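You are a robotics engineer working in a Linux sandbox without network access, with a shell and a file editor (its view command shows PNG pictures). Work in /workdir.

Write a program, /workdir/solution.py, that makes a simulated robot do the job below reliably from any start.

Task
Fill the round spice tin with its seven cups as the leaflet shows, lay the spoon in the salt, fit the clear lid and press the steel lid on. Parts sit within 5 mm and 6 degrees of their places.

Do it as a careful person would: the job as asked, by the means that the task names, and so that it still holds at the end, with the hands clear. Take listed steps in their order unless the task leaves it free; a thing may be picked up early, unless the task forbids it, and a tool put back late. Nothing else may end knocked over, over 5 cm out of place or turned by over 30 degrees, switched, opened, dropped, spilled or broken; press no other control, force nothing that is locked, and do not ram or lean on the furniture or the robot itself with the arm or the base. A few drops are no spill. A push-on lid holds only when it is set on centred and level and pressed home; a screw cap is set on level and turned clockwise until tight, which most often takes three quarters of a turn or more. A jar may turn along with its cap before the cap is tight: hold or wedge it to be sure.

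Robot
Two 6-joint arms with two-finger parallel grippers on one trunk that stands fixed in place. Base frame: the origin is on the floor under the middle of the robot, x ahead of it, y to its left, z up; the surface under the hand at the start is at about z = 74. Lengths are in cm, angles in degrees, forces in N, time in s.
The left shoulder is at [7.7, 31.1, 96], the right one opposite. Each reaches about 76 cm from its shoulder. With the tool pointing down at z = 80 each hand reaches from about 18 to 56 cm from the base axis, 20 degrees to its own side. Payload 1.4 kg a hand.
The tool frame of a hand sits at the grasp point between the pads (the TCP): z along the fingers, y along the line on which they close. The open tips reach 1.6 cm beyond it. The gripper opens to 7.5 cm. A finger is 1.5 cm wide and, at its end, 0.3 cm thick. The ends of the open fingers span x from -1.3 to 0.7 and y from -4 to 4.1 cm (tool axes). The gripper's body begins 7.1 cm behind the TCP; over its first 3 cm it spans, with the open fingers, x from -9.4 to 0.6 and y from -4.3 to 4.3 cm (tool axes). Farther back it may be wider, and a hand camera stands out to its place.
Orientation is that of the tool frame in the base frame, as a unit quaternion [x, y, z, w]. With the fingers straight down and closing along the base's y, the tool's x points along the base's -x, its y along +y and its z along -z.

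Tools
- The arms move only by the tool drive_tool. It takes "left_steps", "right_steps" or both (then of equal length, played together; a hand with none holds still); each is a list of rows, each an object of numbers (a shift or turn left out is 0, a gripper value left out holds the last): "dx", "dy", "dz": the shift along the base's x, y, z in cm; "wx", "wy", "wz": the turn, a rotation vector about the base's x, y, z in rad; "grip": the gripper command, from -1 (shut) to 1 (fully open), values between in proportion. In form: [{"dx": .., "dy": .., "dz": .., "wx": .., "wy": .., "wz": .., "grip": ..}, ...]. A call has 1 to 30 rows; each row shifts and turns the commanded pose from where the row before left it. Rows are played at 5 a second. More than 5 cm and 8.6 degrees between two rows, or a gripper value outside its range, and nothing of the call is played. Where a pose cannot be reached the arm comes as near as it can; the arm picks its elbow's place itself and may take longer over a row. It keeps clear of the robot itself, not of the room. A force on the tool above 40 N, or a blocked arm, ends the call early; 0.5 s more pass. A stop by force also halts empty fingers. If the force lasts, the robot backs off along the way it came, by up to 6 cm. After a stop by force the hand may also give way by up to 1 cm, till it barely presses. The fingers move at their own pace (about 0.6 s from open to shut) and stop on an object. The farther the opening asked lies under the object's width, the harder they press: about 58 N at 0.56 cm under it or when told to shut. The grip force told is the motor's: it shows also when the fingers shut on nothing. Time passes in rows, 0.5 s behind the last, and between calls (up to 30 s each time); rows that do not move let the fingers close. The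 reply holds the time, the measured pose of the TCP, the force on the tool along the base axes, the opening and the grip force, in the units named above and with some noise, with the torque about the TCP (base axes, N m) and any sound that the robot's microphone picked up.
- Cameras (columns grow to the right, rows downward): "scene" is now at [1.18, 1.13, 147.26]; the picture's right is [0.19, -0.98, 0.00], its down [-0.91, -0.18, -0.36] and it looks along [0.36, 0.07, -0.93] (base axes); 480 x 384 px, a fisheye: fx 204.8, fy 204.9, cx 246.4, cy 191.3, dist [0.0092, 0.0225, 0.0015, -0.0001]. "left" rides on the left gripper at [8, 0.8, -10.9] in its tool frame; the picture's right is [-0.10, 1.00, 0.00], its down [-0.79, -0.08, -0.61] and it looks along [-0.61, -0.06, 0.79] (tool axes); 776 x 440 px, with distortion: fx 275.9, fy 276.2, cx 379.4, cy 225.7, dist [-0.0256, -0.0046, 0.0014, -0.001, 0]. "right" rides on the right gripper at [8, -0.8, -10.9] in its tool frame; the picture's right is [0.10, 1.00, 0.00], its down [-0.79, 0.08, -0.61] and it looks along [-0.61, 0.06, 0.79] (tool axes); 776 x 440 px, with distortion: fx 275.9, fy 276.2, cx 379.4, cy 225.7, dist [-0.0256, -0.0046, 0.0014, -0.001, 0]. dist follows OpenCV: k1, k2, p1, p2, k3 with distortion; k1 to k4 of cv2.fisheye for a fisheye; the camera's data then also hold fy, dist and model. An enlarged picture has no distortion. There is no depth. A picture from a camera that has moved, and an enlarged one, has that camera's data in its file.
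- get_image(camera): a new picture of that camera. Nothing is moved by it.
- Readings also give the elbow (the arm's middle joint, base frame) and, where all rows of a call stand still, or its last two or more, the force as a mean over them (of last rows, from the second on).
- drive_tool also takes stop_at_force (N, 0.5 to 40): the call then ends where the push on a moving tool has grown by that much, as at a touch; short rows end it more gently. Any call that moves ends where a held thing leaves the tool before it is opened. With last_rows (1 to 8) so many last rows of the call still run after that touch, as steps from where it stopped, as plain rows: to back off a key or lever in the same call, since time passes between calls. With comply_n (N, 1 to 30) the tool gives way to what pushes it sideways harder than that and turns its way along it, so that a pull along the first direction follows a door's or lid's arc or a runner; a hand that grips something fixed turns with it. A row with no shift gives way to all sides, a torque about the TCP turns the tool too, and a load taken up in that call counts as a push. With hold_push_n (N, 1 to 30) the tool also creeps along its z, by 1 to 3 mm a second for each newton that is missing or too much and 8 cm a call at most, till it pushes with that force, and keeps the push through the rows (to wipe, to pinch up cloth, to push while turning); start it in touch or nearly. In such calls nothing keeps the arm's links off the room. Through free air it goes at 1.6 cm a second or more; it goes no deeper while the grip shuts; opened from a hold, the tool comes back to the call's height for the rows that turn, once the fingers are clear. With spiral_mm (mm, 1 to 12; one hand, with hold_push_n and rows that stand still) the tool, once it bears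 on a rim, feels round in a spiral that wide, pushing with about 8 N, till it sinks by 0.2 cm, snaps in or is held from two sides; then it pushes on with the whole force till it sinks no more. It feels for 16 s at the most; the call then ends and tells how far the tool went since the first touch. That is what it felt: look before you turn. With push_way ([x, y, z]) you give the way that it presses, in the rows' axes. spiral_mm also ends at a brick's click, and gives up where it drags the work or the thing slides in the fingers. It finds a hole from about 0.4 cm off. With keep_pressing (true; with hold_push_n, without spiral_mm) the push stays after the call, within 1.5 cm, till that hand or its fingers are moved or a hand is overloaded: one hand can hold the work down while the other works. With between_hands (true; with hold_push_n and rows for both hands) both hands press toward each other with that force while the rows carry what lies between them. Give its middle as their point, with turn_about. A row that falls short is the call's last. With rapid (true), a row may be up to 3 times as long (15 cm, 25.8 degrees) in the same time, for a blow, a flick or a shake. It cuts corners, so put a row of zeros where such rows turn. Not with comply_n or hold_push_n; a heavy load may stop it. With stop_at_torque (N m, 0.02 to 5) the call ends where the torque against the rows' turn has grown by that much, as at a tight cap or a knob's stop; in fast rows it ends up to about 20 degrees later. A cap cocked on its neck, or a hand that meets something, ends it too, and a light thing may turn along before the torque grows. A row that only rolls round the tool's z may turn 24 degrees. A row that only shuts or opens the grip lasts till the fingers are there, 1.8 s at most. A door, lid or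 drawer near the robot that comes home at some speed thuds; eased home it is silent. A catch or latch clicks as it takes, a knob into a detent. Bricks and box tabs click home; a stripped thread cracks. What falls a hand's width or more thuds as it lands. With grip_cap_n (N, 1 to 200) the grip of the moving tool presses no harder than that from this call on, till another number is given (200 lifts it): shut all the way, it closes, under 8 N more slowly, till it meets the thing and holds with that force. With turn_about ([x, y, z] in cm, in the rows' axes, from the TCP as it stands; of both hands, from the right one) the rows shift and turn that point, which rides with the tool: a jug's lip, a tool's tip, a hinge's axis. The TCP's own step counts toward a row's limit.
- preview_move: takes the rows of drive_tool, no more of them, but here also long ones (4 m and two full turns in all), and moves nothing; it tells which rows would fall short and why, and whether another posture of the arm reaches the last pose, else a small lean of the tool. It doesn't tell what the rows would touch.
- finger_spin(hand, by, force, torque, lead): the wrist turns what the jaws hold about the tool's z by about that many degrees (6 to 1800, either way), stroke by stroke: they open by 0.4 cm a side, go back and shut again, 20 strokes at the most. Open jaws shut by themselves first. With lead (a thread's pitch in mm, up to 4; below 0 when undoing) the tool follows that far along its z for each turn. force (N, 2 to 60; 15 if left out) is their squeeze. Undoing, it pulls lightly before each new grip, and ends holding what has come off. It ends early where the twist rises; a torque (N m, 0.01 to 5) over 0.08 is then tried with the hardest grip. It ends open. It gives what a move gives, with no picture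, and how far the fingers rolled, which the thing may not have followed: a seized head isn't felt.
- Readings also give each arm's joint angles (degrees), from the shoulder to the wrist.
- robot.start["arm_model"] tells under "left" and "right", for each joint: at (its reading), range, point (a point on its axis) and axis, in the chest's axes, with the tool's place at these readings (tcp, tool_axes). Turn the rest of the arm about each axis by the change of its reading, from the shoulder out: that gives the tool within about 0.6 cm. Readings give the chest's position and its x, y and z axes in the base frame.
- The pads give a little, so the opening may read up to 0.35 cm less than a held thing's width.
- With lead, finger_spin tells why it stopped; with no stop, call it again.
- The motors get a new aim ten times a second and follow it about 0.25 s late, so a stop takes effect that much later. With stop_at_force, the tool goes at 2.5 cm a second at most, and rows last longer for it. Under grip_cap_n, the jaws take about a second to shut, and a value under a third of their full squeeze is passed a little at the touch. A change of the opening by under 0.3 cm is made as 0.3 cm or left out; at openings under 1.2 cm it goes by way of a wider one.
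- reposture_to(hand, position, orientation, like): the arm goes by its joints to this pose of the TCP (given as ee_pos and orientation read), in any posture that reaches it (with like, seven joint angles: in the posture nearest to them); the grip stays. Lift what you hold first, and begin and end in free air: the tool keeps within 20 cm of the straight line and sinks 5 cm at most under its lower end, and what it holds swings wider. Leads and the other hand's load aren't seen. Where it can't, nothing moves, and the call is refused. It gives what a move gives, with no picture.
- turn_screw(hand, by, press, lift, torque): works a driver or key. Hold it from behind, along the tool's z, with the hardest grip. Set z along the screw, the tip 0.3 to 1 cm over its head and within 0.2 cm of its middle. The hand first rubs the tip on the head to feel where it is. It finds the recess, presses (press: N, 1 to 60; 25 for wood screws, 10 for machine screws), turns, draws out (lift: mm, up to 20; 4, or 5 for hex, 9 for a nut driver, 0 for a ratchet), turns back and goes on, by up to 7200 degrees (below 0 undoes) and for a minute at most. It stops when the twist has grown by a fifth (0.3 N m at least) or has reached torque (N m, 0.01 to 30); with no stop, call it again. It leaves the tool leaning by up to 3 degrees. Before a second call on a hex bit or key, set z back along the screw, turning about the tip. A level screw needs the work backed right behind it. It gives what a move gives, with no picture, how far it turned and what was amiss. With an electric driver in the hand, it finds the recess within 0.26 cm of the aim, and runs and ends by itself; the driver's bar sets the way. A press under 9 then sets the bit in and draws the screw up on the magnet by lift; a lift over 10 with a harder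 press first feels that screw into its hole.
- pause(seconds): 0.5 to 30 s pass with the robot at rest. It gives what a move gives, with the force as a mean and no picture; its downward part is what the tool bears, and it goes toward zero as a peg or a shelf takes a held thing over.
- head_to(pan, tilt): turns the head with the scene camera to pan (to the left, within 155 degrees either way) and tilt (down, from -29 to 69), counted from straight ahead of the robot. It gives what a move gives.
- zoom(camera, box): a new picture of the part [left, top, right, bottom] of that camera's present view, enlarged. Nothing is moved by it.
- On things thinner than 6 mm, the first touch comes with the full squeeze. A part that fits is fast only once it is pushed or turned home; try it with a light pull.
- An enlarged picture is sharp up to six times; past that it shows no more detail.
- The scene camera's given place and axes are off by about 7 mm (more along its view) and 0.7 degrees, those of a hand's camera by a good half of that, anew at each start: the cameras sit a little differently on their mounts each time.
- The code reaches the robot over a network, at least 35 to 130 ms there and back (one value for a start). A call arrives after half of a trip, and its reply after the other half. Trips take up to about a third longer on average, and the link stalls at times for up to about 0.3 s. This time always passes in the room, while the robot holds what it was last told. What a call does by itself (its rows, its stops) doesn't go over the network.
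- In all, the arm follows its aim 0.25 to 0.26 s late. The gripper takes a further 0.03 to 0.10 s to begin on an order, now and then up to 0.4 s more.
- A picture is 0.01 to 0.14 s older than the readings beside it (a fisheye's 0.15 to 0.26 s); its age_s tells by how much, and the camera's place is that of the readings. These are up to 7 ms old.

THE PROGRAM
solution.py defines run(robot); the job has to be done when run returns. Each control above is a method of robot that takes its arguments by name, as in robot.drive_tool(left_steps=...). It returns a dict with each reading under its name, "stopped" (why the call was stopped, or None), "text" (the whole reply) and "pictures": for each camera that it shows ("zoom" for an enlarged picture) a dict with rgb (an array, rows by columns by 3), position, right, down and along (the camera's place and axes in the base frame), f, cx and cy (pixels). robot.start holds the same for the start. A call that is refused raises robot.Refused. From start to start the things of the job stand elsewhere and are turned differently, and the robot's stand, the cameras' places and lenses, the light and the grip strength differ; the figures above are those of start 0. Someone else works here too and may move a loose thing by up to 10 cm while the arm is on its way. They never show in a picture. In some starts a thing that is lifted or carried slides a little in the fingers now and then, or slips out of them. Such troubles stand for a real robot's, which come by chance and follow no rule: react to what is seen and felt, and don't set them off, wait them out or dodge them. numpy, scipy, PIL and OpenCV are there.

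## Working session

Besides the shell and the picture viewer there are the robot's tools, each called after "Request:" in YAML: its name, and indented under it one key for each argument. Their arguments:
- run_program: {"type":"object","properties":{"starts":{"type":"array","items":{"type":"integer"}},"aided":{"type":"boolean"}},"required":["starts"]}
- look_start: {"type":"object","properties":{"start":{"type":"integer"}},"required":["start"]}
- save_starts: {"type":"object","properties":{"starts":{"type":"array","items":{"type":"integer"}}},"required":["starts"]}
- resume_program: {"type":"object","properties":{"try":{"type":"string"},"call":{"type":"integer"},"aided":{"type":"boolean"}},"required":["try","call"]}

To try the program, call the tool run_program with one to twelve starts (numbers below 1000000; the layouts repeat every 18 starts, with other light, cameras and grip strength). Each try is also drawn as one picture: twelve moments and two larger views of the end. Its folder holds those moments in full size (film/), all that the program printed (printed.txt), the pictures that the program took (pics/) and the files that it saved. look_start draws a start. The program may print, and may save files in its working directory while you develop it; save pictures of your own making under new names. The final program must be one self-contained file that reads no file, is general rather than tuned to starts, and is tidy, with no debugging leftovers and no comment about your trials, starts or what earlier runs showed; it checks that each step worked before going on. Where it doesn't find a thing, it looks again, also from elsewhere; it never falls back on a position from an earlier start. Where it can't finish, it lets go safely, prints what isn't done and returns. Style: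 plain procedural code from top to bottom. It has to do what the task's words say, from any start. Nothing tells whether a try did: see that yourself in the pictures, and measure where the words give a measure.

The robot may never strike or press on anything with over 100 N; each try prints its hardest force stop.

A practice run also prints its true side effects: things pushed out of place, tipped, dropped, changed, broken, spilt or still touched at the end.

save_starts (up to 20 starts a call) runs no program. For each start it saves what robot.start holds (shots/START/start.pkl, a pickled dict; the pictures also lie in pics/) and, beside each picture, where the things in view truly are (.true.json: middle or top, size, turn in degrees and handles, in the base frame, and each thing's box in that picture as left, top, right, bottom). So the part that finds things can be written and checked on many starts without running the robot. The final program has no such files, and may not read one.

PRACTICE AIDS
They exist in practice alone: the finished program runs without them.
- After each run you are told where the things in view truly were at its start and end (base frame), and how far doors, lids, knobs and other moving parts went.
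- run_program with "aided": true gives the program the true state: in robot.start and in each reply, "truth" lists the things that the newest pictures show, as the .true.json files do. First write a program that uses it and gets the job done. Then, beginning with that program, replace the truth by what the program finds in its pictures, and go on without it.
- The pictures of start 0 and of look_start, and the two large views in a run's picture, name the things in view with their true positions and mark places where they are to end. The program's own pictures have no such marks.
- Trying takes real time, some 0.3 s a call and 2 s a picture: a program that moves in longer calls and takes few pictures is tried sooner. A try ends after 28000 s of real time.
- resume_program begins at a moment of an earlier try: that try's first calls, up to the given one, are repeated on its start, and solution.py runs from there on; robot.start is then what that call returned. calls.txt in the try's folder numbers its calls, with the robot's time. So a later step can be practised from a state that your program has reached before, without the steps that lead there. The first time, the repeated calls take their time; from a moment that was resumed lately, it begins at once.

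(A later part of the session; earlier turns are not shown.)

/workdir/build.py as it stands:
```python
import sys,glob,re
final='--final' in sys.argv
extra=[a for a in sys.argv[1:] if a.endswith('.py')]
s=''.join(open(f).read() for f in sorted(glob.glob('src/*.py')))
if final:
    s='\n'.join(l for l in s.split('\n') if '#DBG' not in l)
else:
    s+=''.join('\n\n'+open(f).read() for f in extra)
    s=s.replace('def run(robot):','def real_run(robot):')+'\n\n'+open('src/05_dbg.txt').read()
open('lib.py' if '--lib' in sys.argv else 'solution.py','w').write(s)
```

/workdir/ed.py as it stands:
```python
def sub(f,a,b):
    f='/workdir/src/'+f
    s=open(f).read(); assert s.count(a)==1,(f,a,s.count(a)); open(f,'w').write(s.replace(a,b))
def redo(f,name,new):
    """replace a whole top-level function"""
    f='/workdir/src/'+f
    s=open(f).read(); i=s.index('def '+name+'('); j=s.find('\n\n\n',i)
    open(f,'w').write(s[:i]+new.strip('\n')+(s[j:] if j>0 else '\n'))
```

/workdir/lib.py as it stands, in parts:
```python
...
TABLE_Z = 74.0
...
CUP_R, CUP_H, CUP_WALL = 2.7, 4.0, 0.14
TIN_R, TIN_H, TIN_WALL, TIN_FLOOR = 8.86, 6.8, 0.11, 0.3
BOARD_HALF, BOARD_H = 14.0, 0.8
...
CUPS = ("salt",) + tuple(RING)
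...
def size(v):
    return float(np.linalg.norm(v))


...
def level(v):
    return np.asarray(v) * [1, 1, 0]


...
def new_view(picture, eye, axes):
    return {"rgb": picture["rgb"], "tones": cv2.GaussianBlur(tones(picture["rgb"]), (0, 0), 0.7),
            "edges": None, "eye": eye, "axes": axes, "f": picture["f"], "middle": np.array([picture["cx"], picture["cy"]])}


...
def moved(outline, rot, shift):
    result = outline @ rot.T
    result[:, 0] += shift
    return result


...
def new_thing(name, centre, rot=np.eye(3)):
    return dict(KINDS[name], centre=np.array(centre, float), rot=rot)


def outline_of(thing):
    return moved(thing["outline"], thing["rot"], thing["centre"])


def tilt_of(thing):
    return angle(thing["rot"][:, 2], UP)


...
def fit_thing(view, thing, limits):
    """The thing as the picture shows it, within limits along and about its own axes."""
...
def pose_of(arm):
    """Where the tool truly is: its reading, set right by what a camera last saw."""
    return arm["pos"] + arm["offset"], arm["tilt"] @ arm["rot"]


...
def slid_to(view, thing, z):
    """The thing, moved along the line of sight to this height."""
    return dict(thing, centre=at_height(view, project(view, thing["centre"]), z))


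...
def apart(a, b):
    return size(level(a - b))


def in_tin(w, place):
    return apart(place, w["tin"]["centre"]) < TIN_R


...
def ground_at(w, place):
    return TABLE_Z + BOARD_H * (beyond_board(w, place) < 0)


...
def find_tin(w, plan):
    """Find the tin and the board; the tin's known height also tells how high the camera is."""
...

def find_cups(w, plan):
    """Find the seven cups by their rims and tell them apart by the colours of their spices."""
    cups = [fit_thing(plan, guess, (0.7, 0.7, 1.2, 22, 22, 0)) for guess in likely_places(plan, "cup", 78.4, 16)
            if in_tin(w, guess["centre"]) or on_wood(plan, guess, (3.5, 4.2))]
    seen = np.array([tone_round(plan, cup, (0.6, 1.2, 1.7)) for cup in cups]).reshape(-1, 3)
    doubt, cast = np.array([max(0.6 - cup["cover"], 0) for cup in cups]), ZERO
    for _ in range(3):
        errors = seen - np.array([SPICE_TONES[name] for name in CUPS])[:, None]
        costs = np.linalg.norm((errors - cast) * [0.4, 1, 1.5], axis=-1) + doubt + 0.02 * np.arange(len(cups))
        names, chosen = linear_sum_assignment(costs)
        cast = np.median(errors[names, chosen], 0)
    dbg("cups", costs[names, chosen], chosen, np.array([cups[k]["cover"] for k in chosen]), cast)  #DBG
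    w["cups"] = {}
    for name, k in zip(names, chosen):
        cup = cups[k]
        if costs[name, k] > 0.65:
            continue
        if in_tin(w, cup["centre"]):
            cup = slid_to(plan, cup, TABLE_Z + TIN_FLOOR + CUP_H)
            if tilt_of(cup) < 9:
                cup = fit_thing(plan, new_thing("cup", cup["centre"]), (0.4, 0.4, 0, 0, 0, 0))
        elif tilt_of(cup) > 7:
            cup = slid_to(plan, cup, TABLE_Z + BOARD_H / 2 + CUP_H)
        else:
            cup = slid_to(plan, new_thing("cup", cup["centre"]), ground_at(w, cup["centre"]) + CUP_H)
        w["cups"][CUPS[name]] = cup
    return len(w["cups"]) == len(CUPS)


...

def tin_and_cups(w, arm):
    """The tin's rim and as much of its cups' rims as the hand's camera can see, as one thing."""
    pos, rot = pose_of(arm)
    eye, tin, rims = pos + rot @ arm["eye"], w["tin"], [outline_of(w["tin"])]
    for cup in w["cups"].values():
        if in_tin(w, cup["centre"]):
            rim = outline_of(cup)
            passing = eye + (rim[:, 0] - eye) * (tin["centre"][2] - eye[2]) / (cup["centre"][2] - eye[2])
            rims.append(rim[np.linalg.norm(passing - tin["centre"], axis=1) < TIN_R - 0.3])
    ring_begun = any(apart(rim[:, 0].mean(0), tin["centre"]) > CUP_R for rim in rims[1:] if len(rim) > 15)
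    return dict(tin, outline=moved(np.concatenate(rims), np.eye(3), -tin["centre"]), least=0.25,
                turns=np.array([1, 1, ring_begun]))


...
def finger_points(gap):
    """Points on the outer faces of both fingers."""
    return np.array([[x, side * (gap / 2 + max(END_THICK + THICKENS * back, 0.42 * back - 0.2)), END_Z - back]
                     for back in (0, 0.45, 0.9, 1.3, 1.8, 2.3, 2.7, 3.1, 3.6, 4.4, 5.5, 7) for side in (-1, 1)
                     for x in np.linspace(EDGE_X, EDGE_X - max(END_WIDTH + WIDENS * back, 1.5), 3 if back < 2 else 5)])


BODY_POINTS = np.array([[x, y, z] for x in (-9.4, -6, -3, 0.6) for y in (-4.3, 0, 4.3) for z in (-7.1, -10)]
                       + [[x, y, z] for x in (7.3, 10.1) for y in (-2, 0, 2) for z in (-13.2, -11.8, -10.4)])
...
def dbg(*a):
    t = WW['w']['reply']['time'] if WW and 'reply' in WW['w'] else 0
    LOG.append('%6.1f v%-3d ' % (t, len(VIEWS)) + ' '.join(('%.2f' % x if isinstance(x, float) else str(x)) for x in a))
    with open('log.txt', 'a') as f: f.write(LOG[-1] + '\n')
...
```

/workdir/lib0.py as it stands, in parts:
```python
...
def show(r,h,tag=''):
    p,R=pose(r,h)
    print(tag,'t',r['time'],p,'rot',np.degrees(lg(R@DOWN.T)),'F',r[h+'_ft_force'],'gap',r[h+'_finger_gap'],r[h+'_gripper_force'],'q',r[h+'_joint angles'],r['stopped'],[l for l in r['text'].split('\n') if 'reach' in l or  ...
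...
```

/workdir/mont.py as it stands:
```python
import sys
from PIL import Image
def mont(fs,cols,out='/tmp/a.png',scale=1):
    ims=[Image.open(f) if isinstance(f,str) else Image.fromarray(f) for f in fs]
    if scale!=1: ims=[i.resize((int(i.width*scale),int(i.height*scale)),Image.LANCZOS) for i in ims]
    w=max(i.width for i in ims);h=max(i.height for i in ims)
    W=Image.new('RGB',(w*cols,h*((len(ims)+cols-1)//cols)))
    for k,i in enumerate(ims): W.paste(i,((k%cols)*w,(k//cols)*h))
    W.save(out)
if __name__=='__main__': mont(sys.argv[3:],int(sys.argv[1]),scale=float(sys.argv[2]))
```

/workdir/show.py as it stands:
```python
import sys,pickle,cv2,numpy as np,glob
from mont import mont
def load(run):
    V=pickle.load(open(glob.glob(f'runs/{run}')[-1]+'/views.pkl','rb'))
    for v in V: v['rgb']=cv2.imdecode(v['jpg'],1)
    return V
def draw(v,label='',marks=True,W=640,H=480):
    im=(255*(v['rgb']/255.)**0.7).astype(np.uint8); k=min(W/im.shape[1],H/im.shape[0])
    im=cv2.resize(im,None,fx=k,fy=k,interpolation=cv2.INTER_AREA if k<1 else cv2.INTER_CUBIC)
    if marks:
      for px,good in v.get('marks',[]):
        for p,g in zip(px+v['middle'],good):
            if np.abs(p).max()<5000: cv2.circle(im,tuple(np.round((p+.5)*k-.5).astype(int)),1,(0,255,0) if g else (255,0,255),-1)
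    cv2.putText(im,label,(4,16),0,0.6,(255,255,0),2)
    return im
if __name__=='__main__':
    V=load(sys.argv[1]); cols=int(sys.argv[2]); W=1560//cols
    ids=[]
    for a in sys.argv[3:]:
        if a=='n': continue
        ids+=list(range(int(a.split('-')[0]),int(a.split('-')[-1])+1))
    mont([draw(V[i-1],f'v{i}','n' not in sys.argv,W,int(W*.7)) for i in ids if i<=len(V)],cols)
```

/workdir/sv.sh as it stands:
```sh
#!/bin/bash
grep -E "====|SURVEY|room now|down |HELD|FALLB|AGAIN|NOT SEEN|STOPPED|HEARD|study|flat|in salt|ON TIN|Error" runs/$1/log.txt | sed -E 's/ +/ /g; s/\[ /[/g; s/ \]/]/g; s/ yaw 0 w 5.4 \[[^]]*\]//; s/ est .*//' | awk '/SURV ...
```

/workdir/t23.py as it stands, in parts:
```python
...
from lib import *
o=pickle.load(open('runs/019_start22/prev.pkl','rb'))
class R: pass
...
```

```bash
cd /workdir && grep -vE " go |creep" runs/025_start29/log.txt | awk '$1>440 && $1<616' | sed -E 's/ +/ /g; s/ tin \[[^]]*\]$//' | cut -c1-150 | grep -vE "fix|gap 7"; python3 show.py 025_start29 3 107 108 109 110 113 117
```

```text
 442.2 v80 gap 0 5.26 17.60 [1.2, -0.3, 0.5]
 442.2 v80 truth [49.29 21.98 78.8 ] 0 -90.00
 448.5 v80 truth [49.19 21.98 83.3 ] 0 -90.00
 448.5 v81 held [ 0.03 0.01 -0.06] [-0.02 -0.24 -0. ] cover 0.93 5.26
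 452.4 v83 held [-0.01 -0. 0.01] [-0.01 -0.02 -0. ] cover 0.90 5.26
 452.4 v83 room now 0.27 short 0.25 -75.00
 456.3 v85 held [-0. -0. 0.] [ 0. -0.02 -0. ] cover 0.90 5.26
 456.3 v85 stage 7.40 0.22 est [ 45.38 -12.8 85.72]
 456.3 v85 truth [ 45.49 -12.82 85.7 ] 0 -155.00
 459.0 v87 held [-0. 0. 0.] [-0.01 0.01 0. ] cover 0.90 5.26
 459.0 v87 stage 7.40 0.22 est [ 45.25 -12.79 85.6 ]
 459.0 v87 truth [ 45.39 -12.72 85.6 ] 0 -155.00
 460.6 v89 held [ 0. 0. -0.] [-0.01 0.02 -0. ] cover 0.89 5.26
 460.6 v89 stage 7.40 0.16 est [ 45.24 -12.72 85.58]
 460.6 v89 truth [ 45.39 -12.72 85.5 ] 0 -155.00
 463.6 v91 held [-0. -0. 0.] [ 0.01 -0.03 0. ] cover 0.87 5.26
 463.6 v91 stage 4.70 0.23 est [ 45.53 -12.53 83.2 ]
 463.6 v91 truth [ 45.59 -12.52 83.2 ] 0 -154.00
 468.3 v93 held [ 0. 0. -0.] [-0.01 0.02 -0. ] cover 0.85 5.26
 468.3 v93 stage 4.70 0.08 est [ 45.38 -12.63 83.03]
 468.3 v93 truth [ 45.49 -12.62 83. ] 0 -154.00
 472.7 v94 stage 1.70 0.19 est [ 45.24 -12.63 79.56]
 472.7 v94 truth [ 45.29 -12.62 79.6 ] 0 -155.00
 474.0 v95 stage 1.70 0.14 est [ 45.29 -12.69 79.76]
 474.0 v95 truth [ 45.39 -12.62 79.8 ] 0 -155.00
 475.4 v96 stage 1.70 0.09 est [ 45.33 -12.67 79.99]
 475.4 v96 truth [ 45.39 -12.62 80. ] 1 -154.00
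 479.0 v96 stage 0.25 0.13 est [ 45.28 -12.53 78.25]
 479.0 v96 truth [ 45.49 -12.52 78.3 ] 0 -154.00
 484.1 v97 stage 0.25 0.07 est [ 45.37 -12.62 78.63]
 484.1 v97 truth [ 45.49 -12.62 78.6 ] 0 -155.00
 484.1 v97 down [ 0.06 -0.03 0.08] est [ 45.37 -12.62 78.63]
 484.1 v97 truth [ 45.49 -12.62 78.6 ] 0 -155.00
 486.5 v97 gap 5.85 5.85 0.00 [-2.1, 1.3, 0.3]
 486.5 v97 truth [ 45.49 -12.62 78.3 ] 0 -155.00
 493.6 v97 truth [ 45.49 -12.62 78.3 ] 0 -155.00
 506.0 v98 cups [0.05 0.11 0.06 0.07 0.1 0.13 0.1 ] [2 5 0 1 3 6 4] [0.65 0.75 0.94 0.95 0.94 0.69 0.71] [-0.01 -0.04 -0.01]
 506.0 v98 SURVEY [42.48 -7.52 80.8 ] 0.78 sal [-0. -0.] 0.65 fen [-0.09 0.08] 0.72 chi [ 0.12 -0.04] 0.91 tur [-0.12 -0.12] 0.94 cum [ 0.03 -0.17] 0.
 506.0 v98 ==== salt cup left pitch 35 yaw 0 w 5.4 [-0.07 0. 0.86] room 0.12 [42.47 -7.52 78.3 ] -60 -> [42.44 -7.52 78.6 ] -5 TIN
 522.8 v99 gap 5.85 6.02 0.10 [0.2, 0.1, -0.5]
 527.9 v100 stage 4.40 0.09 est [42.52 -7.59 82.66]
 527.9 v100 truth [42.48 -7.52 78.3 ] 0 151.00
 531.6 v101 stage 1.70 0.14 est [42.57 -7.42 79.97]
 531.6 v101 truth [42.48 -7.52 78.3 ] 0 151.00
 534.3 v101 HELD UP 1.59
 534.3 v101 truth [42.78 -7.92 78.3 ] 0 154.00
 541.4 v101 truth [42.78 -7.82 78.3 ] 0 154.00
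 553.3 v102 cups [0.08 0.11 0.06 0.06 0.1 0.13 0.09] [4 5 0 1 2 6 3] [0.62 0.77 0.92 0.92 0.91 0.69 0.69] [-0. -0.04 -0.01]
 553.3 v102 SURVEY [42.47 -7.53 80.8 ] 0.79 sal [ 0.36 -0.35] 0.62 fen [-0.1 0.09] 0.72 chi [ 0.13 -0.03] 0.92 tur [-0.11 -0.12] 0.91 cum [ 0.04 -0.17
 553.3 v102 ==== salt cup right pitch 40 yaw 0 w 5.4 [-0.13 0. 0.91] room 0.20 [42.83 -7.88 78.3 ] -56 -> [42.43 -7.53 78.6 ] -5 TIN
 567.5 v104 fingers right [ 0.4 -0.52 0.56] [0.54]
 570.5 v104 gap 5.85 5.85 0.10 [-0.7, -1.3, -0.2]
 576.8 v105 stage 4.40 0.46 est [43.24 -7.82 83.28]
 576.8 v105 truth [42.77 -7.83 78.3 ] 0 154.00
 581.3 v106 stage 4.40 0.11 est [42.8 -7.94 82.89]
 581.3 v106 truth [42.77 -7.83 78.3 ] 0 154.00
 585.4 v106 stage 1.70 0.05 est [42.84 -7.87 80.12]
 585.4 v106 truth [42.77 -7.83 78.3 ] 0 154.00
 590.5 v106 gap 0 5.57 17.50 [-0.8, -2.4, 1.1]
 590.5 v106 truth [42.87 -7.73 78.3 ] 0 154.00
 599.6 v106 truth [42.87 -7.93 85.7 ] 1 154.00
 599.6 v107 held [ 0.13 -0.04 0.3 ] [-2.25 6.61 0. ] cover 0.28 5.57
 603.1 v109 held [-0.44 0.1 -0.11] [-4.32 10.42 0. ] cover 0.35 5.57
 603.1 v109 room now 0.28 short 0.75 -5.00
 607.6 v111 held [-0.66 -0.01 -0.33] [0.09 9.4 0. ] cover 1.00 5.57
 607.6 v111 stage 7.40 0.72 est [42.96 -7.73 86.43]
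 607.6 v111 truth [42.37 -7.93 85.8 ] 14 -156.00
 610.6 v113 held [-0.63 -0.07 -0.28] [ -0.71 -10.68 0. ] cover 0.31 5.57
 610.6 v113 stage 7.40 0.15 est [42.35 -7.65 85.66]
 610.6 v113 truth [42.17 -7.83 84.9 ] 14 -157.00
 613.8 v114 held [-0.1 -0.04 0.17] [-0.02 0.09 0. ] cover 1.00 5.57
 613.8 v114 stage 4.70 0.33 est [42.71 -7.71 82.82]
 613.8 v114 truth [42.37 -7.83 82.1 ] 14 -157.00
 615.1 v115 held [-0.19 0.07 0.49] [-0.25 0.63 -0. ] cover 0.83 5.57
 615.1 v115 stage 4.70 0.52 est [42.95 -7.46 82.87]
 615.1 v115 truth [42.27 -7.73 82.3 ] 14 -157.00
```

View /tmp/a.png

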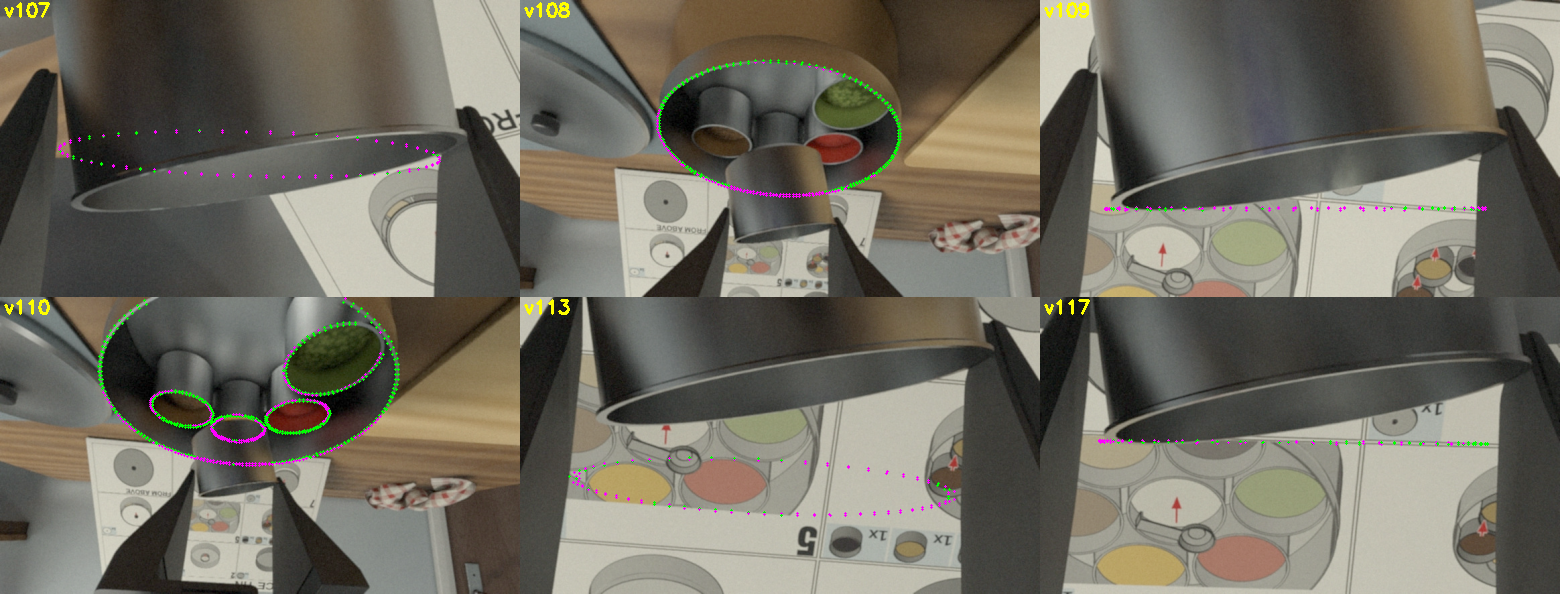

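```bash
cd /workdir && grep -vE "creep" runs/025_start29/log.txt | awk '$1>553.5 && $1<591' | sed -E 's/ +/ /g; s/ tin \[[^]]*\]$//' | cut -c1-150 | grep -vE "truth"; python3 show.py 025_start29 2 103 104 105 106; echo 28;  ./sv.sh 025_start28 40 | grep -vE "flat|in salt" | head -14
```

```text
 567.5 v103 fix [-1.16 1.08 -1.29] [ 3.02 1.06 -0. ] cover 0.66
 567.5 v104 fingers right [ 0.4 -0.52 0.56] [0.54]
 570.5 v104 gap 5.85 5.85 0.10 [-0.7, -1.3, -0.2]
 573.1 v104 go 2 [ 0.1 0.02 -0.15] 0.12
 576.8 v105 fix [0.49 0.16 0.86] [-0.36 -0.72 0.33] cover 0.66
 576.8 v105 stage 4.40 0.46 est [43.24 -7.82 83.28]
 581.3 v105 go 4 [ 0.03 0.07 -0.14] 0.09
 581.3 v106 fix [-0.02 0.05 -0. ] [0.09 0.02 0.43] cover 0.67
 581.3 v106 stage 4.40 0.11 est [42.8 -7.94 82.89]
 581.3 v106 go 0 [0.03 0.07 0. ] 0.07
 585.4 v106 stage 1.70 0.05 est [42.84 -7.87 80.12]
 590.5 v106 gap 0 5.57 17.50 [-0.8, -2.4, 1.1]
28
 835.1 v164 room now 0.25 short 1.25 -5.00
 854.9 v173 down [-0.03 0.03 0.07]
 873.8 v174 SURVEY [35.55 -14.74 80.8] 0.87 ...cor [-0.05 0.11] 0.98 mus [-0.06 0.08] 0.83
 873.8 v175 study right -160.00 15.00
 908.1 v176 ==== little spice spoon right pitch -20 yaw -180 w 0.8 [-2.07 0. 0.35] room -0.41 [21.33 3.11 75.65] 157 -> [35.62 -13.5 77.35] -90 TIN
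 923.0 v178 NOT SEEN 0.17 [0.92 0.18 0.73]
 942.6 v179 study right -160.00 15.00
 971.6 v180 ==== little spice spoon left pitch -20 yaw -180 w 0.8 [-2.07 0. 0.35] room -0.39 [21.35 3.1 75.6] 157 -> [22.19 -6.76 74.9] -145 STOP
1013.2 v182 NOT SEEN 0.10 [-0.01 0.02 0.04]
1032.5 v183 study right -160.00 15.00
1062.7 v184 ==== little spice spoon right pitch 45 yaw 0 w 0.8 [1.56 0. -0.46] room -1.14 [21.26 3.09 75.95] 157 -> [22.2 -6.77 74.9] 85 STOP
1090.7 v185 HELD UP 3.93
1107.8 v186 study right -160.00 15.00
1136.9 v187 ==== little spice spoon left pitch -30 yaw -90 w 4.4 [0.3 -1.15 1.1] room -1.09 [21.09 3.07 75.6] 155 -> [35.64 -13.5 77.35] -90 TIN
```

View /tmp/a.png

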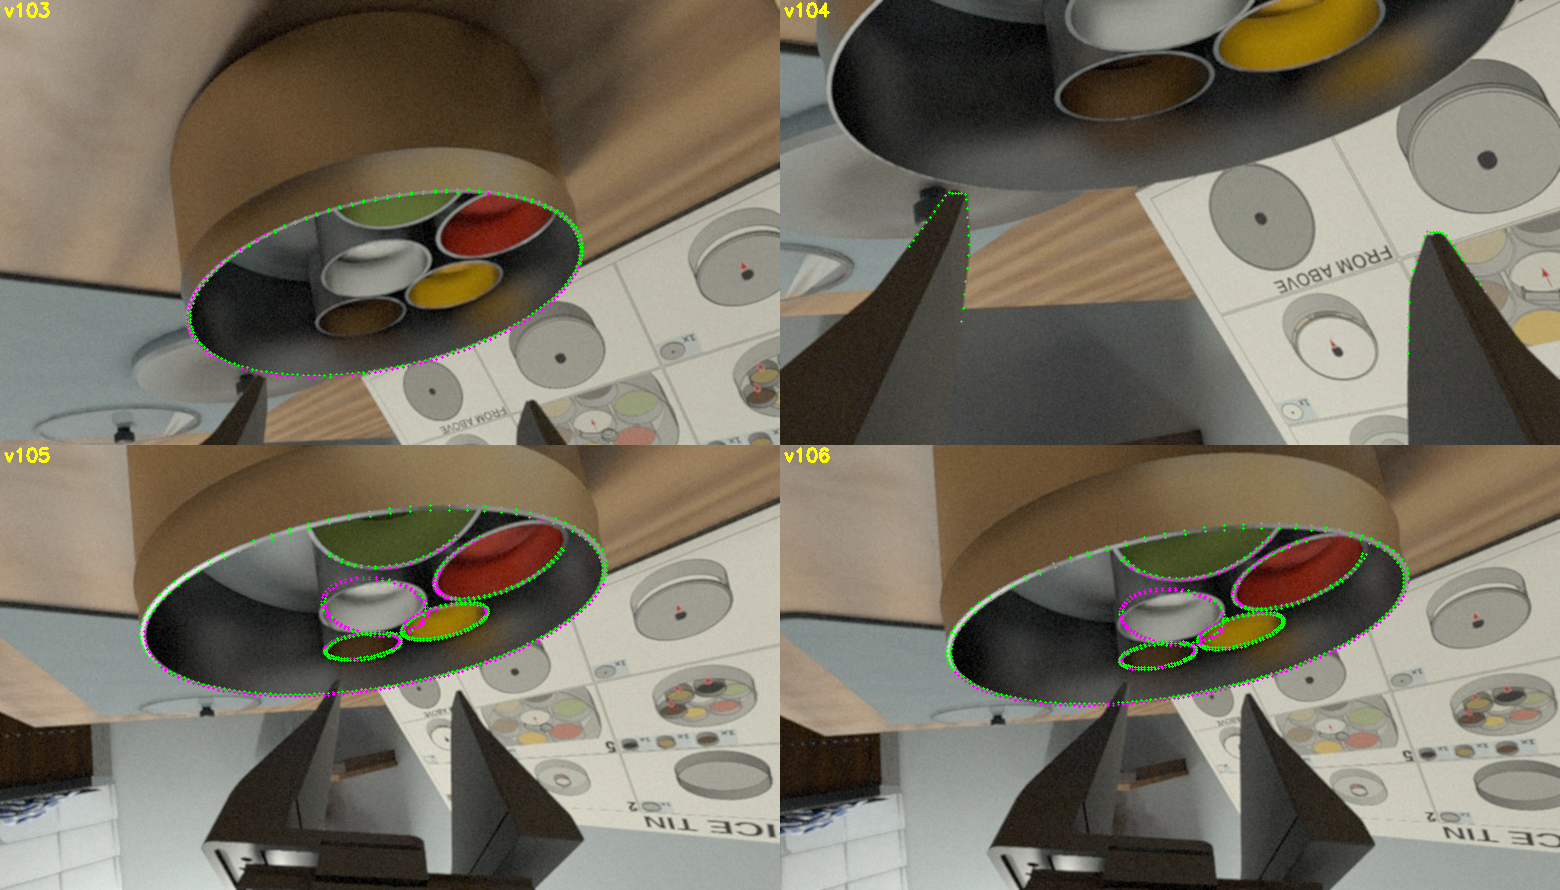

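```bash
cd /workdir && grep -vE "creep" runs/025_start28/log.txt | awk '$1>873 && $1<1016' | sed -E 's/ +/ /g; s/ tin \[[^]]*\]$//' | cut -c1-150 | grep -vE "cups|gap 7|flat|in salt"; python3 show.py 025_start28 3 176 177 178 180 182 185; grep -o '"name": "little[^}]*}' shots/10/pics/000_*.true.json | head -1;  cat runs/019_start22/log.txt | head -30 | cut -c1-160; cat x7.py
```

```text
 873.8 v174 SURVEY [ 35.55 -14.74 80.8 ] 0.87 sal [0.08 0.08] 0.61 fen [-0.02 -0.03] 0.85 chi [ 0.15 -0.02] 0.93 tur [ 0.19 -0.11] 0.91 cum [-0. -0.11
 873.8 v175 study right -160.00 15.00
 908.1 v176 fix [ 0.63 0.16 -0.58] [0. 0. 0.] cover 0.72
 908.1 v176 spoon [20.41 3.5 74.93] yaw 157.40 pitch/roll [-14.25 0.17]
 908.1 v176 ==== little spice spoon right pitch -20 yaw -180 w 0.8 [-2.07 0. 0.35] room -0.41 [21.33 3.11 75.65] 157 -> [ 35.62 -13.5 77.35] -90 TIN
 912.1 v177 fix [ 0.07 -0.05 0.13] [-0.52 -0.11 -0.68] cover 0.52
 916.1 v177 gap 2.60 2.74 0.10 [0.6, -0.2, 0.1]
 916.1 v177 go 0 [ 0.05 -0.15 0. ] 0.15
 923.0 v178 NOT SEEN 0.17 [0.92 0.18 0.73]
 923.0 v178 truth [21.14 3. 75.45] 15 151.00
 929.6 v178 truth [21.14 3. 75.45] 15 151.00
 942.6 v179 study right -160.00 15.00
 971.6 v180 fix [ 0.71 0.19 -0.77] [0. 0. 0.] cover 0.74
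 971.6 v180 spoon [20.41 3.48 74.9 ] yaw 157.28 pitch/roll [-13.15 1.79]
 971.6 v180 ==== little spice spoon left pitch -20 yaw -180 w 0.8 [-2.07 0. 0.35] room -0.39 [21.35 3.1 75.6 ] 157 -> [22.19 -6.76 74.9 ] -145 STOP
1001.4 v181 fix [ 0.02 -1.47 -0.66] [-1.68 0.86 5.44] cover 0.48
1005.4 v181 gap 2.60 2.64 0.00 [0.8, -0.3, 0.5]
1006.3 v181 go 1 [-0.02 0.2 -0.23] 0.22
1013.2 v182 NOT SEEN 0.10 [-0.01 0.02 0.04]
1013.2 v182 truth [21.15 3. 75.45] 15 151.00
shots/10/pics/000_left.true.json:"name": "little spice spoon", "centre": [20.1, 3.9, 75.0], "size": [4.4, 2.1, 0.9], "yaw": 152.0, "tilt": 15, "foot_top_z": [73.9, 76.1], "box": [-28, 48, 0, 98]}
   9.4 v0   gap 7.50 7.50 0.10 [0.2, 0.2, 0.7]
  20.3 v0   gap 7.50 7.50 0.00 [0.3, -1.5, 0.8]
  63.8 v0   gap 7.50 7.50 0.00 [0.6, -1.0, 0.5]
  73.3 v0   END mem 100 cpu 1.30
def run(robot):
    w = new_world(robot)
    rng = np.random.default_rng(0)
    out = []
    for hand in HANDS[::-1]:
        for h in HANDS: park(w, w[h])
        arm = w[hand]; side = np.sign(arm["shoulder"][1])
        travel(w, arm, np.array([40, 0, 92.]), tool_turn(-40 * side, 15))
        todo = [(np.array([24.4, -22.5 * side, 80.]), tool_turn(-71 * side, 20)), (np.array([26.3, -22.1 * side, 80.]), tool_turn(-70 * side, 20))]
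        while len(todo) < (220 if hand == "right" else 120):
            p = np.array([rng.uniform(16, 46), rng.uniform(-35, 40) * -side, rng.uniform(76, 81)])
            r = tool_turn(bearing(p - arm["shoulder"]) + rng.uniform(-110, 110), rng.uniform(-20, 55))
            if inverse(arm, p, r)[1] > 6: todo.append((p, r))
        for p, r in todo:
            turnv = turn_vector(r @ arm["rot"].T)
            d = p - arm["pos"]
            rows = [dict(zip(("dx", "dy", "dz", "wx", "wy", "wz"), map(float, [d[0], d[1], d[2] + 6, *turnv]))), {"dz": -6.0}]
            try: text = robot.preview_move(**{hand + "_steps": rows})["text"]
            except robot.Refused as e: text = "REFUSED " + str(e)
            out.append((hand, p, r, text))
    pickle.dump(out, open("prev.pkl", "wb"))
    print(out[0][3][:500])
```

View /tmp/a.png

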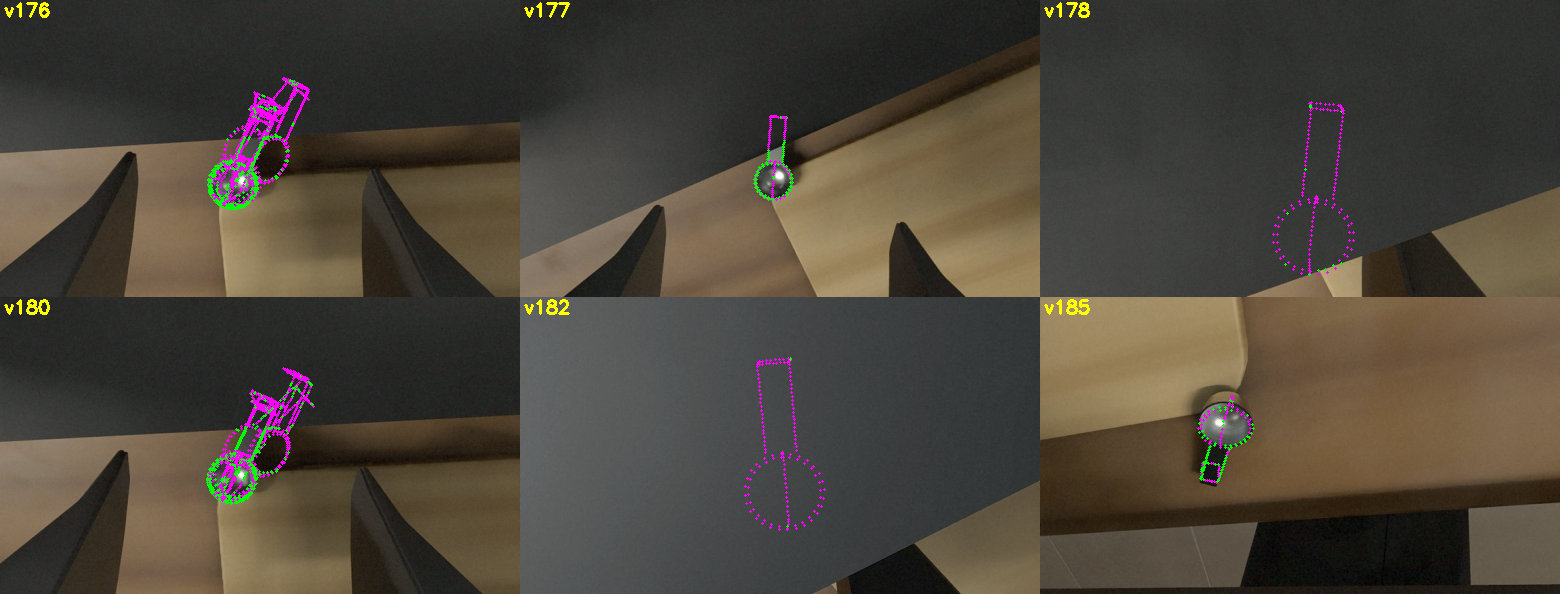

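```bash
cd /workdir && python3 build.py --lib && cat > t32.py <<'E'
from lib import *
import pickle,re
out=pickle.load(open('runs/019_start22/prev.pkl','rb'))
H=np.r_[finger_points(7.5),BODY_POINTS]
rows=[]
for hand,p,r,text in out:
    pts=p+H@r.T
    d=np.where((pts[:,0]>15)&(pts[:,2]>86),np.hypot(pts[:,0]-15,pts[:,2]-86),np.maximum(pts[:,0]-15,pts[:,2]-86))
    k=d.argmin(); t=re.sub(r'\s+',' ',text)
    rows.append((d[k],hand[0],pts[k],'cam' if H[k][0]>5 else 'body' if H[k][2]<-7 else 'fing',t))
rows.sort(key=lambda r:r[0])
print(rows[0][4][:420]); print(rows[-1][4][:200])
for r in rows[:44]:
    m=re.search(r'(\d+\.?\d*) cm',r[4]); print('%.1f'%r[0],r[1],np.round(r[2],1),r[3],'|',('SELF ' if 'itself' in r[4] or 'robot' in r[4] else '')+(m[1] if m else 'ok'))
print([('%.1f'%r[0],r[4][:100]) for r in rows[44:] if 'robot' in r[4] or 'itself' in r[4]][:5])
E
python3 t32.py
```

```text
right hand would fall short: row 1, 2 (row 1: the arm would meet the robot's body; short by 2.9 cm and 4.0 degrees; no clear posture reaches the last pose from here)
every row is in reach
-8.3 r [ 5.6 15.9 77.7] cam | SELF 2.9
-8.1 r [ 4.6  7.6 77.9] cam | SELF 2.2
-7.2 r [ 7.8 10.  78.3] cam | SELF 1.3
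-6.1 r [ 8.   5.5 79.9] fing | SELF 5.3
-5.8 r [ 6.1  4.2 80.2] cam | SELF 3.9
-5.7 r [ 9.3 15.  79.9] cam | SELF 5.2
-5.6 r [ 7.5 -2.7 80.4] cam | SELF 4.9
-5.4 l [ 5.6 -7.  80.6] cam | SELF 5.1
-5.3 r [ 9.7 15.2 80.2] fing | SELF 5.9
-5.3 r [ 9.7 -3.4 80.3] fing | SELF 5.5
-5.2 l [ 9.8 -5.5 80. ] cam | SELF 6.0
-5.1 r [ 9.  15.1 80.9] fing | SELF 6.4
-5.0 l [10.  24.2 81. ] fing | SELF 6.1
-4.9 r [10.1 17.6 79.3] cam | SELF 3.6
-4.5 l [ 9.8  8.2 81.5] fing | SELF 3.5
-4.4 l [10.6  9.4 76.2] cam | SELF 6.6
-4.4 r [10.6 10.6 80.8] fing | SELF 5.5
-4.3 r [10.1 27.4 81.7] fing | SELF 6.6
-4.1 r [10.9 28.6 81.9] fing | SELF 8.2
-3.8 r [11.2 18.9 81.8] fing | SELF 5.9
-3.8 l [ 3.6 -0.2 82.2] cam | SELF 1.6
-3.8 r [11.2 -8.3 82. ] fing | SELF 3.3
-3.7 r [11.3 18.8 81.8] fing | SELF 5.7
-3.7 r [11.3 19.6 81.9] cam | SELF 5.7
-3.7 l [11.3 -5.4 81.3] fing | SELF 4.1
-3.7 l [11.3 16.3 82. ] fing | SELF 5.2
-3.6 r [ 11.4 -17.5  80.5] cam | SELF 0.4
-3.5 r [  4.7 -15.1  82.5] cam | SELF 5.0
-3.5 l [11.5 -7.4 82.2] cam | SELF 3.4
-3.5 r [11.5 15.2 82.5] cam | SELF 3.9
-3.3 r [ 11.6 -19.4  82.7] fing | SELF 5.3
-3.2 r [ 11.8 -13.2  82.2] cam | SELF 4.9
-3.2 l [11.2 13.6 82.8] cam | SELF 4.4
-3.1 l [11.9 12.6 81.4] fing | SELF 3.5
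-2.7 r [ 12.3 -33.3  82.7] fing | SELF 4.6
-2.7 l [ 12.3 -13.   82.9] fing | SELF 3.0
-2.6 r [12.4  4.7 82. ] fing | SELF 3.5
-2.6 l [ 12.4 -14.6  83. ] fing | SELF 2.9
-2.5 r [12.4 15.9 83.5] cam | SELF 4.4
-2.3 r [ 12.7 -31.5  82.8] fing | SELF 3.2
-2.3 r [12.4 -8.2 83.7] cam | SELF 3.1
-2.2 r [12.8 -0.5 80. ] fing | SELF 2.3
-2.1 l [12.8 11.2 83.9] fing | SELF 4.0
-2.0 l [ 4.9 14.1 84. ] cam | SELF 2.3
[('-1.8', "right hand would fall short: row 1, 2 (row 1: the arm would meet the robot's body; short by 4.6 cm a"), ('-1.7', "right hand would fall short: row 1, 2 (row 1: the arm would meet the robot's body; short by 1.2 cm a"), ('-1.7', "left hand would fall short: row 2 (row 2: the arm would meet the robot's body; short by 4.6 cm and 0"), ('-1.6', "right hand would fall short: row 2 (row 2: the arm would meet the robot's body; short by 2.4 cm and "), ('-1.6', "left hand would fall short: row 1, 2 (row 1: the arm would meet the robot's body; short by 0.5 cm an")]
```

```bash
cd /workdir && cat >> t32.py <<'E'
print('-----')
for r in rows[44:]:
    if r[0]<5.5: 
        m=re.search(r'(\d+\.?\d*) cm',r[4]); print('%.1f'%r[0],r[1],np.round(r[2]).astype(int),r[3][0],(m[1] if m else 'ok'),end='; ')
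print([('%.1f'%r[0]) for r in rows if r[0]>5.5 and 'robot' in r[4]])
E
python3 t32.py | sed -n '/-----/,$p' | sed -E 's/ +/ /g; s/\[ /[/g'
```

```text
-----
-1.8 r [13 7 76] f 4.6; -1.7 r [13 0 84] f 1.2; -1.7 l [13 2 83] b 4.6; -1.6 r [13 3 84] c 2.4; -1.6 l [12 8 84] c 0.5; -1.5 l [13 29 84] f 1.7; -1.5 l [14 -15 83] f 1.6; -1.4 r [14 19 80] c 1.9; -1.4 l [14 11 84] c 3.0; -1.1 r [13 -27 85] c 3.2; -1.1 r [14 16 84] f 0.7; -0.9 r [14 -24 85] c 1.7; -0.9 l [14 36 80] f 4.5; -0.9 r [13 -17 85] c 4.0; -0.9 l [14 41 80] c 0.8; -0.9 r [14 -3 84] c 3.3; -0.9 r [14 -18 84] f 0.7; -0.8 r [14 -6 85] f 4.5; -0.7 l [14 -9 84] f 0.5; -0.7 r [14 6 85] c 1.9; -0.7 r [14 -13 85] c 0.5; -0.6 r [14 -3 84] c 3.3; -0.6 r [14 -24 82] f 2.1; -0.5 l [7 31 85] c 9.8; -0.4 r [15 15 79] c 1.8; -0.4 r [15 -22 83] f 5.9; -0.3 r [15 -12 84] c 3.4; -0.3 l [12 14 86] c ok; -0.3 r [15 15 85] c 0.9; -0.3 r [15 13 79] f 1.9; -0.2 r [15 4 83] c 4.3; -0.2 r [15 11 75] f 1.7; -0.1 r [13 -11 86] c ok; -0.1 r [15 -5 85] c 0.4; 0.0 r [15 16 83] f 0.6; 0.0 l [15 9 86] c ok; 0.0 l [9 27 86] c 3.2; 0.0 l [15 -4 85] c ok; 0.1 r [15 23 80] c 1.4; 0.5 l [12 16 87] c ok; 0.6 l [16 17 84] f 6.1; 0.6 l [16 -1 84] c ok; 0.7 r [16 -1 83] c ok; 0.7 l [16 -1 82] f 4.9; 0.8 r [16 -28 86] c ok; 0.8 r [16 -9 86] f 1.5; 0.9 l [16 8 82] f 5.8; 0.9 r [16 1 83] c ok; 1.0 r [16 -3 86] f ok; 1.0 l [15 -7 87] c ok; 1.2 r [16 -28 83] f 2.1; 1.3 r [16 4 86] f 0.8; 1.3 r [16 -27 85] f ok; 1.5 r [8 -19 88] c ok; 1.7 l [17 -3 84] f ok; 1.7 r [16 11 87] c ok; 1.8 r [12 -35 88] c 2.5; 1.9 r [17 -33 84] f ok; 2.1 r [17 11 86] f 0.4; 2.1 r [17 -32 84] f ok; 2.2 l [15 -19 88] c ok; 2.2 r [17 -25 84] f ok; 2.2 r [17 1 76] c ok; 2.2 l [17 12 88] c ok; 2.2 r [17 -2 87] f ok; 2.2 l [17 8 82] f ok; 2.4 r [17 10 85] f ok; 2.4 r [17 -20 87] f ok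; 2.4 r [17 22 85] f ok; 2.4 l [17 -22 85] f ok; 2.5 l [16 21 88] c ok; 2.6 r [18 -2 86] f ok; 2.7 l [18 2 82] c ok; 2.7 r [18 -18 83] f ok; 2.8 r [17 -14 88] f ok; 2.9 r [18 -21 78] c ok; 2.9 r [15 -22 89] c ok; 2.9 r [16 -15 89] c ok; 3.0 l [15 -15 89] c ok; 3.1 l [18 -2 86] f ok; 3.1 l [17 0 88] c ok; 3.2 r [18 -24 80] c ok; 3.2 l [18 30 82] c ok; 3.3 r [18 -25 86] c ok; 3.4 l [18 -17 86] f ok; 3.4 l [18 42 79] c ok; 3.4 r [18 -1 88] c ok; 3.4 r [18 -31 85] c ok; 3.5 r [19 -40 83] f ok; 3.5 r [18 18 87] f ok; 3.6 l [19 29 82] f ok; 3.7 l [19 30 83] f ok; 3.7 r [19 -31 86] c ok; 3.7 l [18 27 88] c ok; 3.8 l [19 -9 83] f ok; 3.8 l [19 27 86] c ok; 3.9 r [18 3 88] c ok; 3.9 r [19 -39 84] f ok; 4.0 r [19 -26 86] c ok; 4.0 l [19 34 85] c ok; 4.0 r [14 3 90] c ok; 4.1 l [19 2 87] c ok; 4.1 l [19 12 84] f ok; 4.1 r [19 3 79] f ok; 4.3 r [19 22 85] f ok; 4.3 l [19 -22 85] f 0.6; 4.4 r [19 15 86] f ok; 4.5 l [20 12 86] c ok; 4.7 l [17 33 90] c ok; 4.7 l [20 4 87] c ok; 4.7 r [20 -21 87] c ok; 5.0 r [20 10 86] c ok; 5.0 l [19 27 88] c ok; 5.0 r [18 -2 90] c ok; 5.1 r [20 -7 86] b ok; 5.1 r [20 -1 86] f ok; 5.2 l [20 30 82] f ok; 5.2 r [20 8 84] f 1.5; 5.2 l [20 3 85] f ok; 5.3 r [20 -36 86] f ok; 5.4 r [20 -7 88] f ok; 5.5 l [16 23 91] c ok; []
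```

```bash
cd /workdir && python3 - <<'E'
from ed import *
sub('25_survey.py','''def find_cups(w, plan):''','''def rim_in_sight(w, cup, eye):
    """As much of the rim of a cup in the tin as shows over the tin's wall."""
    rim, top = outline_of(cup), w["tin"]["centre"]
    passing = eye + (rim[:, 0] - eye) * (top[2] - eye[2]) / (cup["centre"][2] - eye[2])
    return rim[np.linalg.norm(passing - top, axis=1) < TIN_R - 0.3]


def standing(w, plan, cup):
    """A cup that was roughly found, set upright on its ground unless the picture shows that it leans."""
    if not in_tin(w, cup["centre"]):
        if tilt_of(cup) > 7:
            return slid_to(plan, cup, TABLE_Z + BOARD_H / 2 + CUP_H)
        return slid_to(plan, new_thing("cup", cup["centre"]), ground_at(w, cup["centre"]) + CUP_H)
    upright = slid_to(plan, new_thing("cup", cup["centre"]), TABLE_Z + TIN_FLOOR + CUP_H)
    rim = moved(rim_in_sight(w, upright, plan["eye"]), np.eye(3), -upright["centre"])
    seen = fit_thing(plan, dict(upright, outline=rim), (0.8, 0.8, 0, 0, 0, 0))
    dbg("   standing", "%.2f %.2f %.0f" % (cup["cover"], seen["cover"], tilt_of(cup)), seen["centre"] - w["tin"]["centre"])  #DBG
    if tilt_of(cup) > 7 and seen["cover"] < cup["cover"] - 0.2:
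        return slid_to(plan, cup, upright["centre"][2] + 1)
    return dict(seen, outline=cup["outline"])


def find_cups(w, plan):''')
s=open('src/25_survey.py').read()
i=s.index('    w["cups"] = {}\n'); j=s.index('    return len(w["cups"]) == len(CUPS)')
s=s[:i]+'''    w["cups"] = {CUPS[name]: standing(w, plan, cups[k]) for name, k in zip(names, chosen) if costs[name, k] < 0.65}
'''+s[j:]
open('src/25_survey.py','w').write(s)
redo('30_hand.py','tin_and_cups','''
def tin_and_cups(w, arm):
    """The tin's rim and as much of its cups' rims as the hand's camera can see, as one thing."""
    pos, rot = pose_of(arm)
    tin, eye = w["tin"], pos + rot @ arm["eye"]
    rims = [rim_in_sight(w, cup, eye) for cup in w["cups"].values() if in_tin(w, cup["centre"])]
    ring_begun = any(apart(rim[:, 0].mean(0), tin["centre"]) > CUP_R for rim in rims if len(rim) > 15)
    return dict(tin, outline=moved(np.concatenate([outline_of(tin)] + rims), np.eye(3), -tin["centre"]), least=0.25,
                turns=np.array([1, 1, ring_begun]))
''')
E
python3 build.py --lib; cat > t33.py <<'E'
import sys,re
import lib
from lib import *
import show
lib.dbg=lambda *a: OUT.append(a)
for run in sys.argv[1:]:
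    V=show.load(run); L=open(f'runs/{run}/log.txt').read().split('\n')
    tr={}; name=None; res=[]
    for l in L:
        m=re.match(r'\s*[\d.]+ v(\d+)\s+(.*)',l)
        if not m: continue
        v,t=int(m[1]),m[2]
        if t.startswith('===='): name=t.split()[1]
        if t.startswith('truth') and name in CUPS: tr[name]=np.array(t.split('[')[1].split(']')[0].split(),float)-tin
        if t.startswith('SURVEY ['):
            tin=np.array(t.split('[')[1].split(']')[0].split(),float); P=V[v-1]
            res.append((P,tin,dict(tr)))
    for P,tin,tr in res[-1:]+res[len(res)//2:len(res)//2+1]:
        plan=new_view(dict(rgb=P['rgb'],f=P['f'],cx=P['middle'][0],cy=P['middle'][1]),P['eye'],P['axes'])
        w={}; OUT=[]
        find_tin(w,plan); find_cups(w,plan)
        st=[o[1] for o in OUT if 'standing' in o[0]]
        ins=[n for n,c in w['cups'].items() if in_tin(w,c['centre'])]
        print(run[-2:],*['%s %s e%.2f|'%(n[:3],s,size(level(w['cups'][n]['centre']-w['tin']['centre']-tr[n]))) for n,s in zip(ins,st)])
E
python3 t33.py 025_start{26,27,28,29,37,38,40,41}
```

```text
26 sal 0.61 0.60 1 e0.07| fen 0.82 0.90 2 e0.17| chi 0.95 0.94 1 e0.18| tur 0.94 0.90 3 e0.12| cum 1.00 1.00 1 e0.10| cor 0.97 0.92 1 e0.10| mus 0.85 1.00 1 e0.07|
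26 sal 0.63 0.64 1 e0.08| fen 0.78 0.81 3 e0.19| chi 0.94 0.94 1 e0.17| tur 0.87 0.81 3 e0.10|
27 sal 0.58 0.56 1 e0.01| fen 0.85 0.93 1 e0.03| chi 0.96 0.96 0 e0.05| tur 0.96 0.87 2 e0.02| cum 1.00 0.99 0 e0.04| cor 0.95 0.87 1 e0.04| mus 0.75 1.00 2 e0.03|
27 sal 0.59 0.64 4 e0.04| fen 0.77 0.81 1 e0.02| chi 0.96 0.96 0 e0.06| tur 0.89 0.81 2 e0.03|
28 sal 0.61 0.61 1 e0.02| fen 0.85 0.96 2 e0.04| chi 0.92 0.91 1 e0.05| tur 0.93 0.90 2 e0.01| cum 0.98 0.99 1 e0.05| cor 0.99 0.98 0 e0.13| mus 0.83 1.00 2 e0.14|
28 sal 0.67 0.65 4 e0.05| fen 0.79 0.85 2 e0.03| chi 0.89 0.91 1 e0.05| tur 0.83 0.81 4 e0.01|
29 sal 0.65 0.59 9 e0.08| fen 0.76 0.82 2 e0.07| chi 0.93 0.92 1 e0.17| tur 0.95 0.89 3 e0.12| cum 0.94 0.92 1 e0.38|
29 sal 0.63 0.61 11 e0.06| fen 0.76 0.79 5 e0.08| chi 0.94 0.92 1 e0.04| tur 0.92 0.91 2 e0.08| cum 0.91 0.90 1 e0.12|
37 sal 0.64 0.60 5 e0.06| fen 0.81 0.93 2 e0.05| chi 0.92 0.92 0 e0.09| tur 0.96 0.87 3 e0.10| cum 0.97 0.96 0 e0.12| cor 0.93 0.98 1 e0.21| mus 0.69 0.90 13 e0.10|
37 sal 0.61 0.62 1 e0.06| fen 0.80 0.86 2 e0.07| chi 0.91 0.92 0 e0.07| tur 0.89 0.81 3 e0.09|
38 sal 0.60 0.56 3 e0.02| fen 0.89 0.94 1 e0.38| chi 0.93 0.92 1 e0.06| tur 0.99 0.94 2 e0.01| cum 0.96 0.97 1 e0.15| cor 0.91 0.83 1 e0.09| mus 0.78 1.00 1 e0.10|
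38 sal 0.62 0.59 3 e0.03| fen 0.79 0.84 2 e0.07| chi 0.96 0.96 0 e0.07| tur 0.98 0.94 2 e0.02| cum 0.99 0.99 0 e0.13| cor 0.88 0.94 1 e0.08|
40 sal 0.58 0.53 7 e0.03| fen 0.83 0.91 3 e0.07| chi 0.95 0.95 1 e0.04| tur 0.92 0.91 2 e0.06| cum 0.99 1.00 0 e0.06| cor 0.95 0.86 1 e0.02| mus 0.81 1.00 1 e0.07|
40 sal 0.63 0.64 2 e0.04| fen 0.75 0.80 3 e0.06| chi 0.94 0.95 1 e0.04| tur 0.85 0.82 2 e0.07|
41 sal 0.57 0.57 1 e0.05| fen 0.79 0.95 1 e0.11| chi 0.96 0.95 1 e0.06| tur 0.96 0.87 3 e0.05| cum 1.00 0.99 0 e0.09| cor 0.93 0.85 1 e0.01| mus 0.82 0.95 2 e0.08|
41 sal 0.61 0.62 3 e0.05| fen 0.74 0.87 0 e0.11| chi 0.96 0.94 1 e0.06| tur 0.89 0.81 3 e0.05|
```

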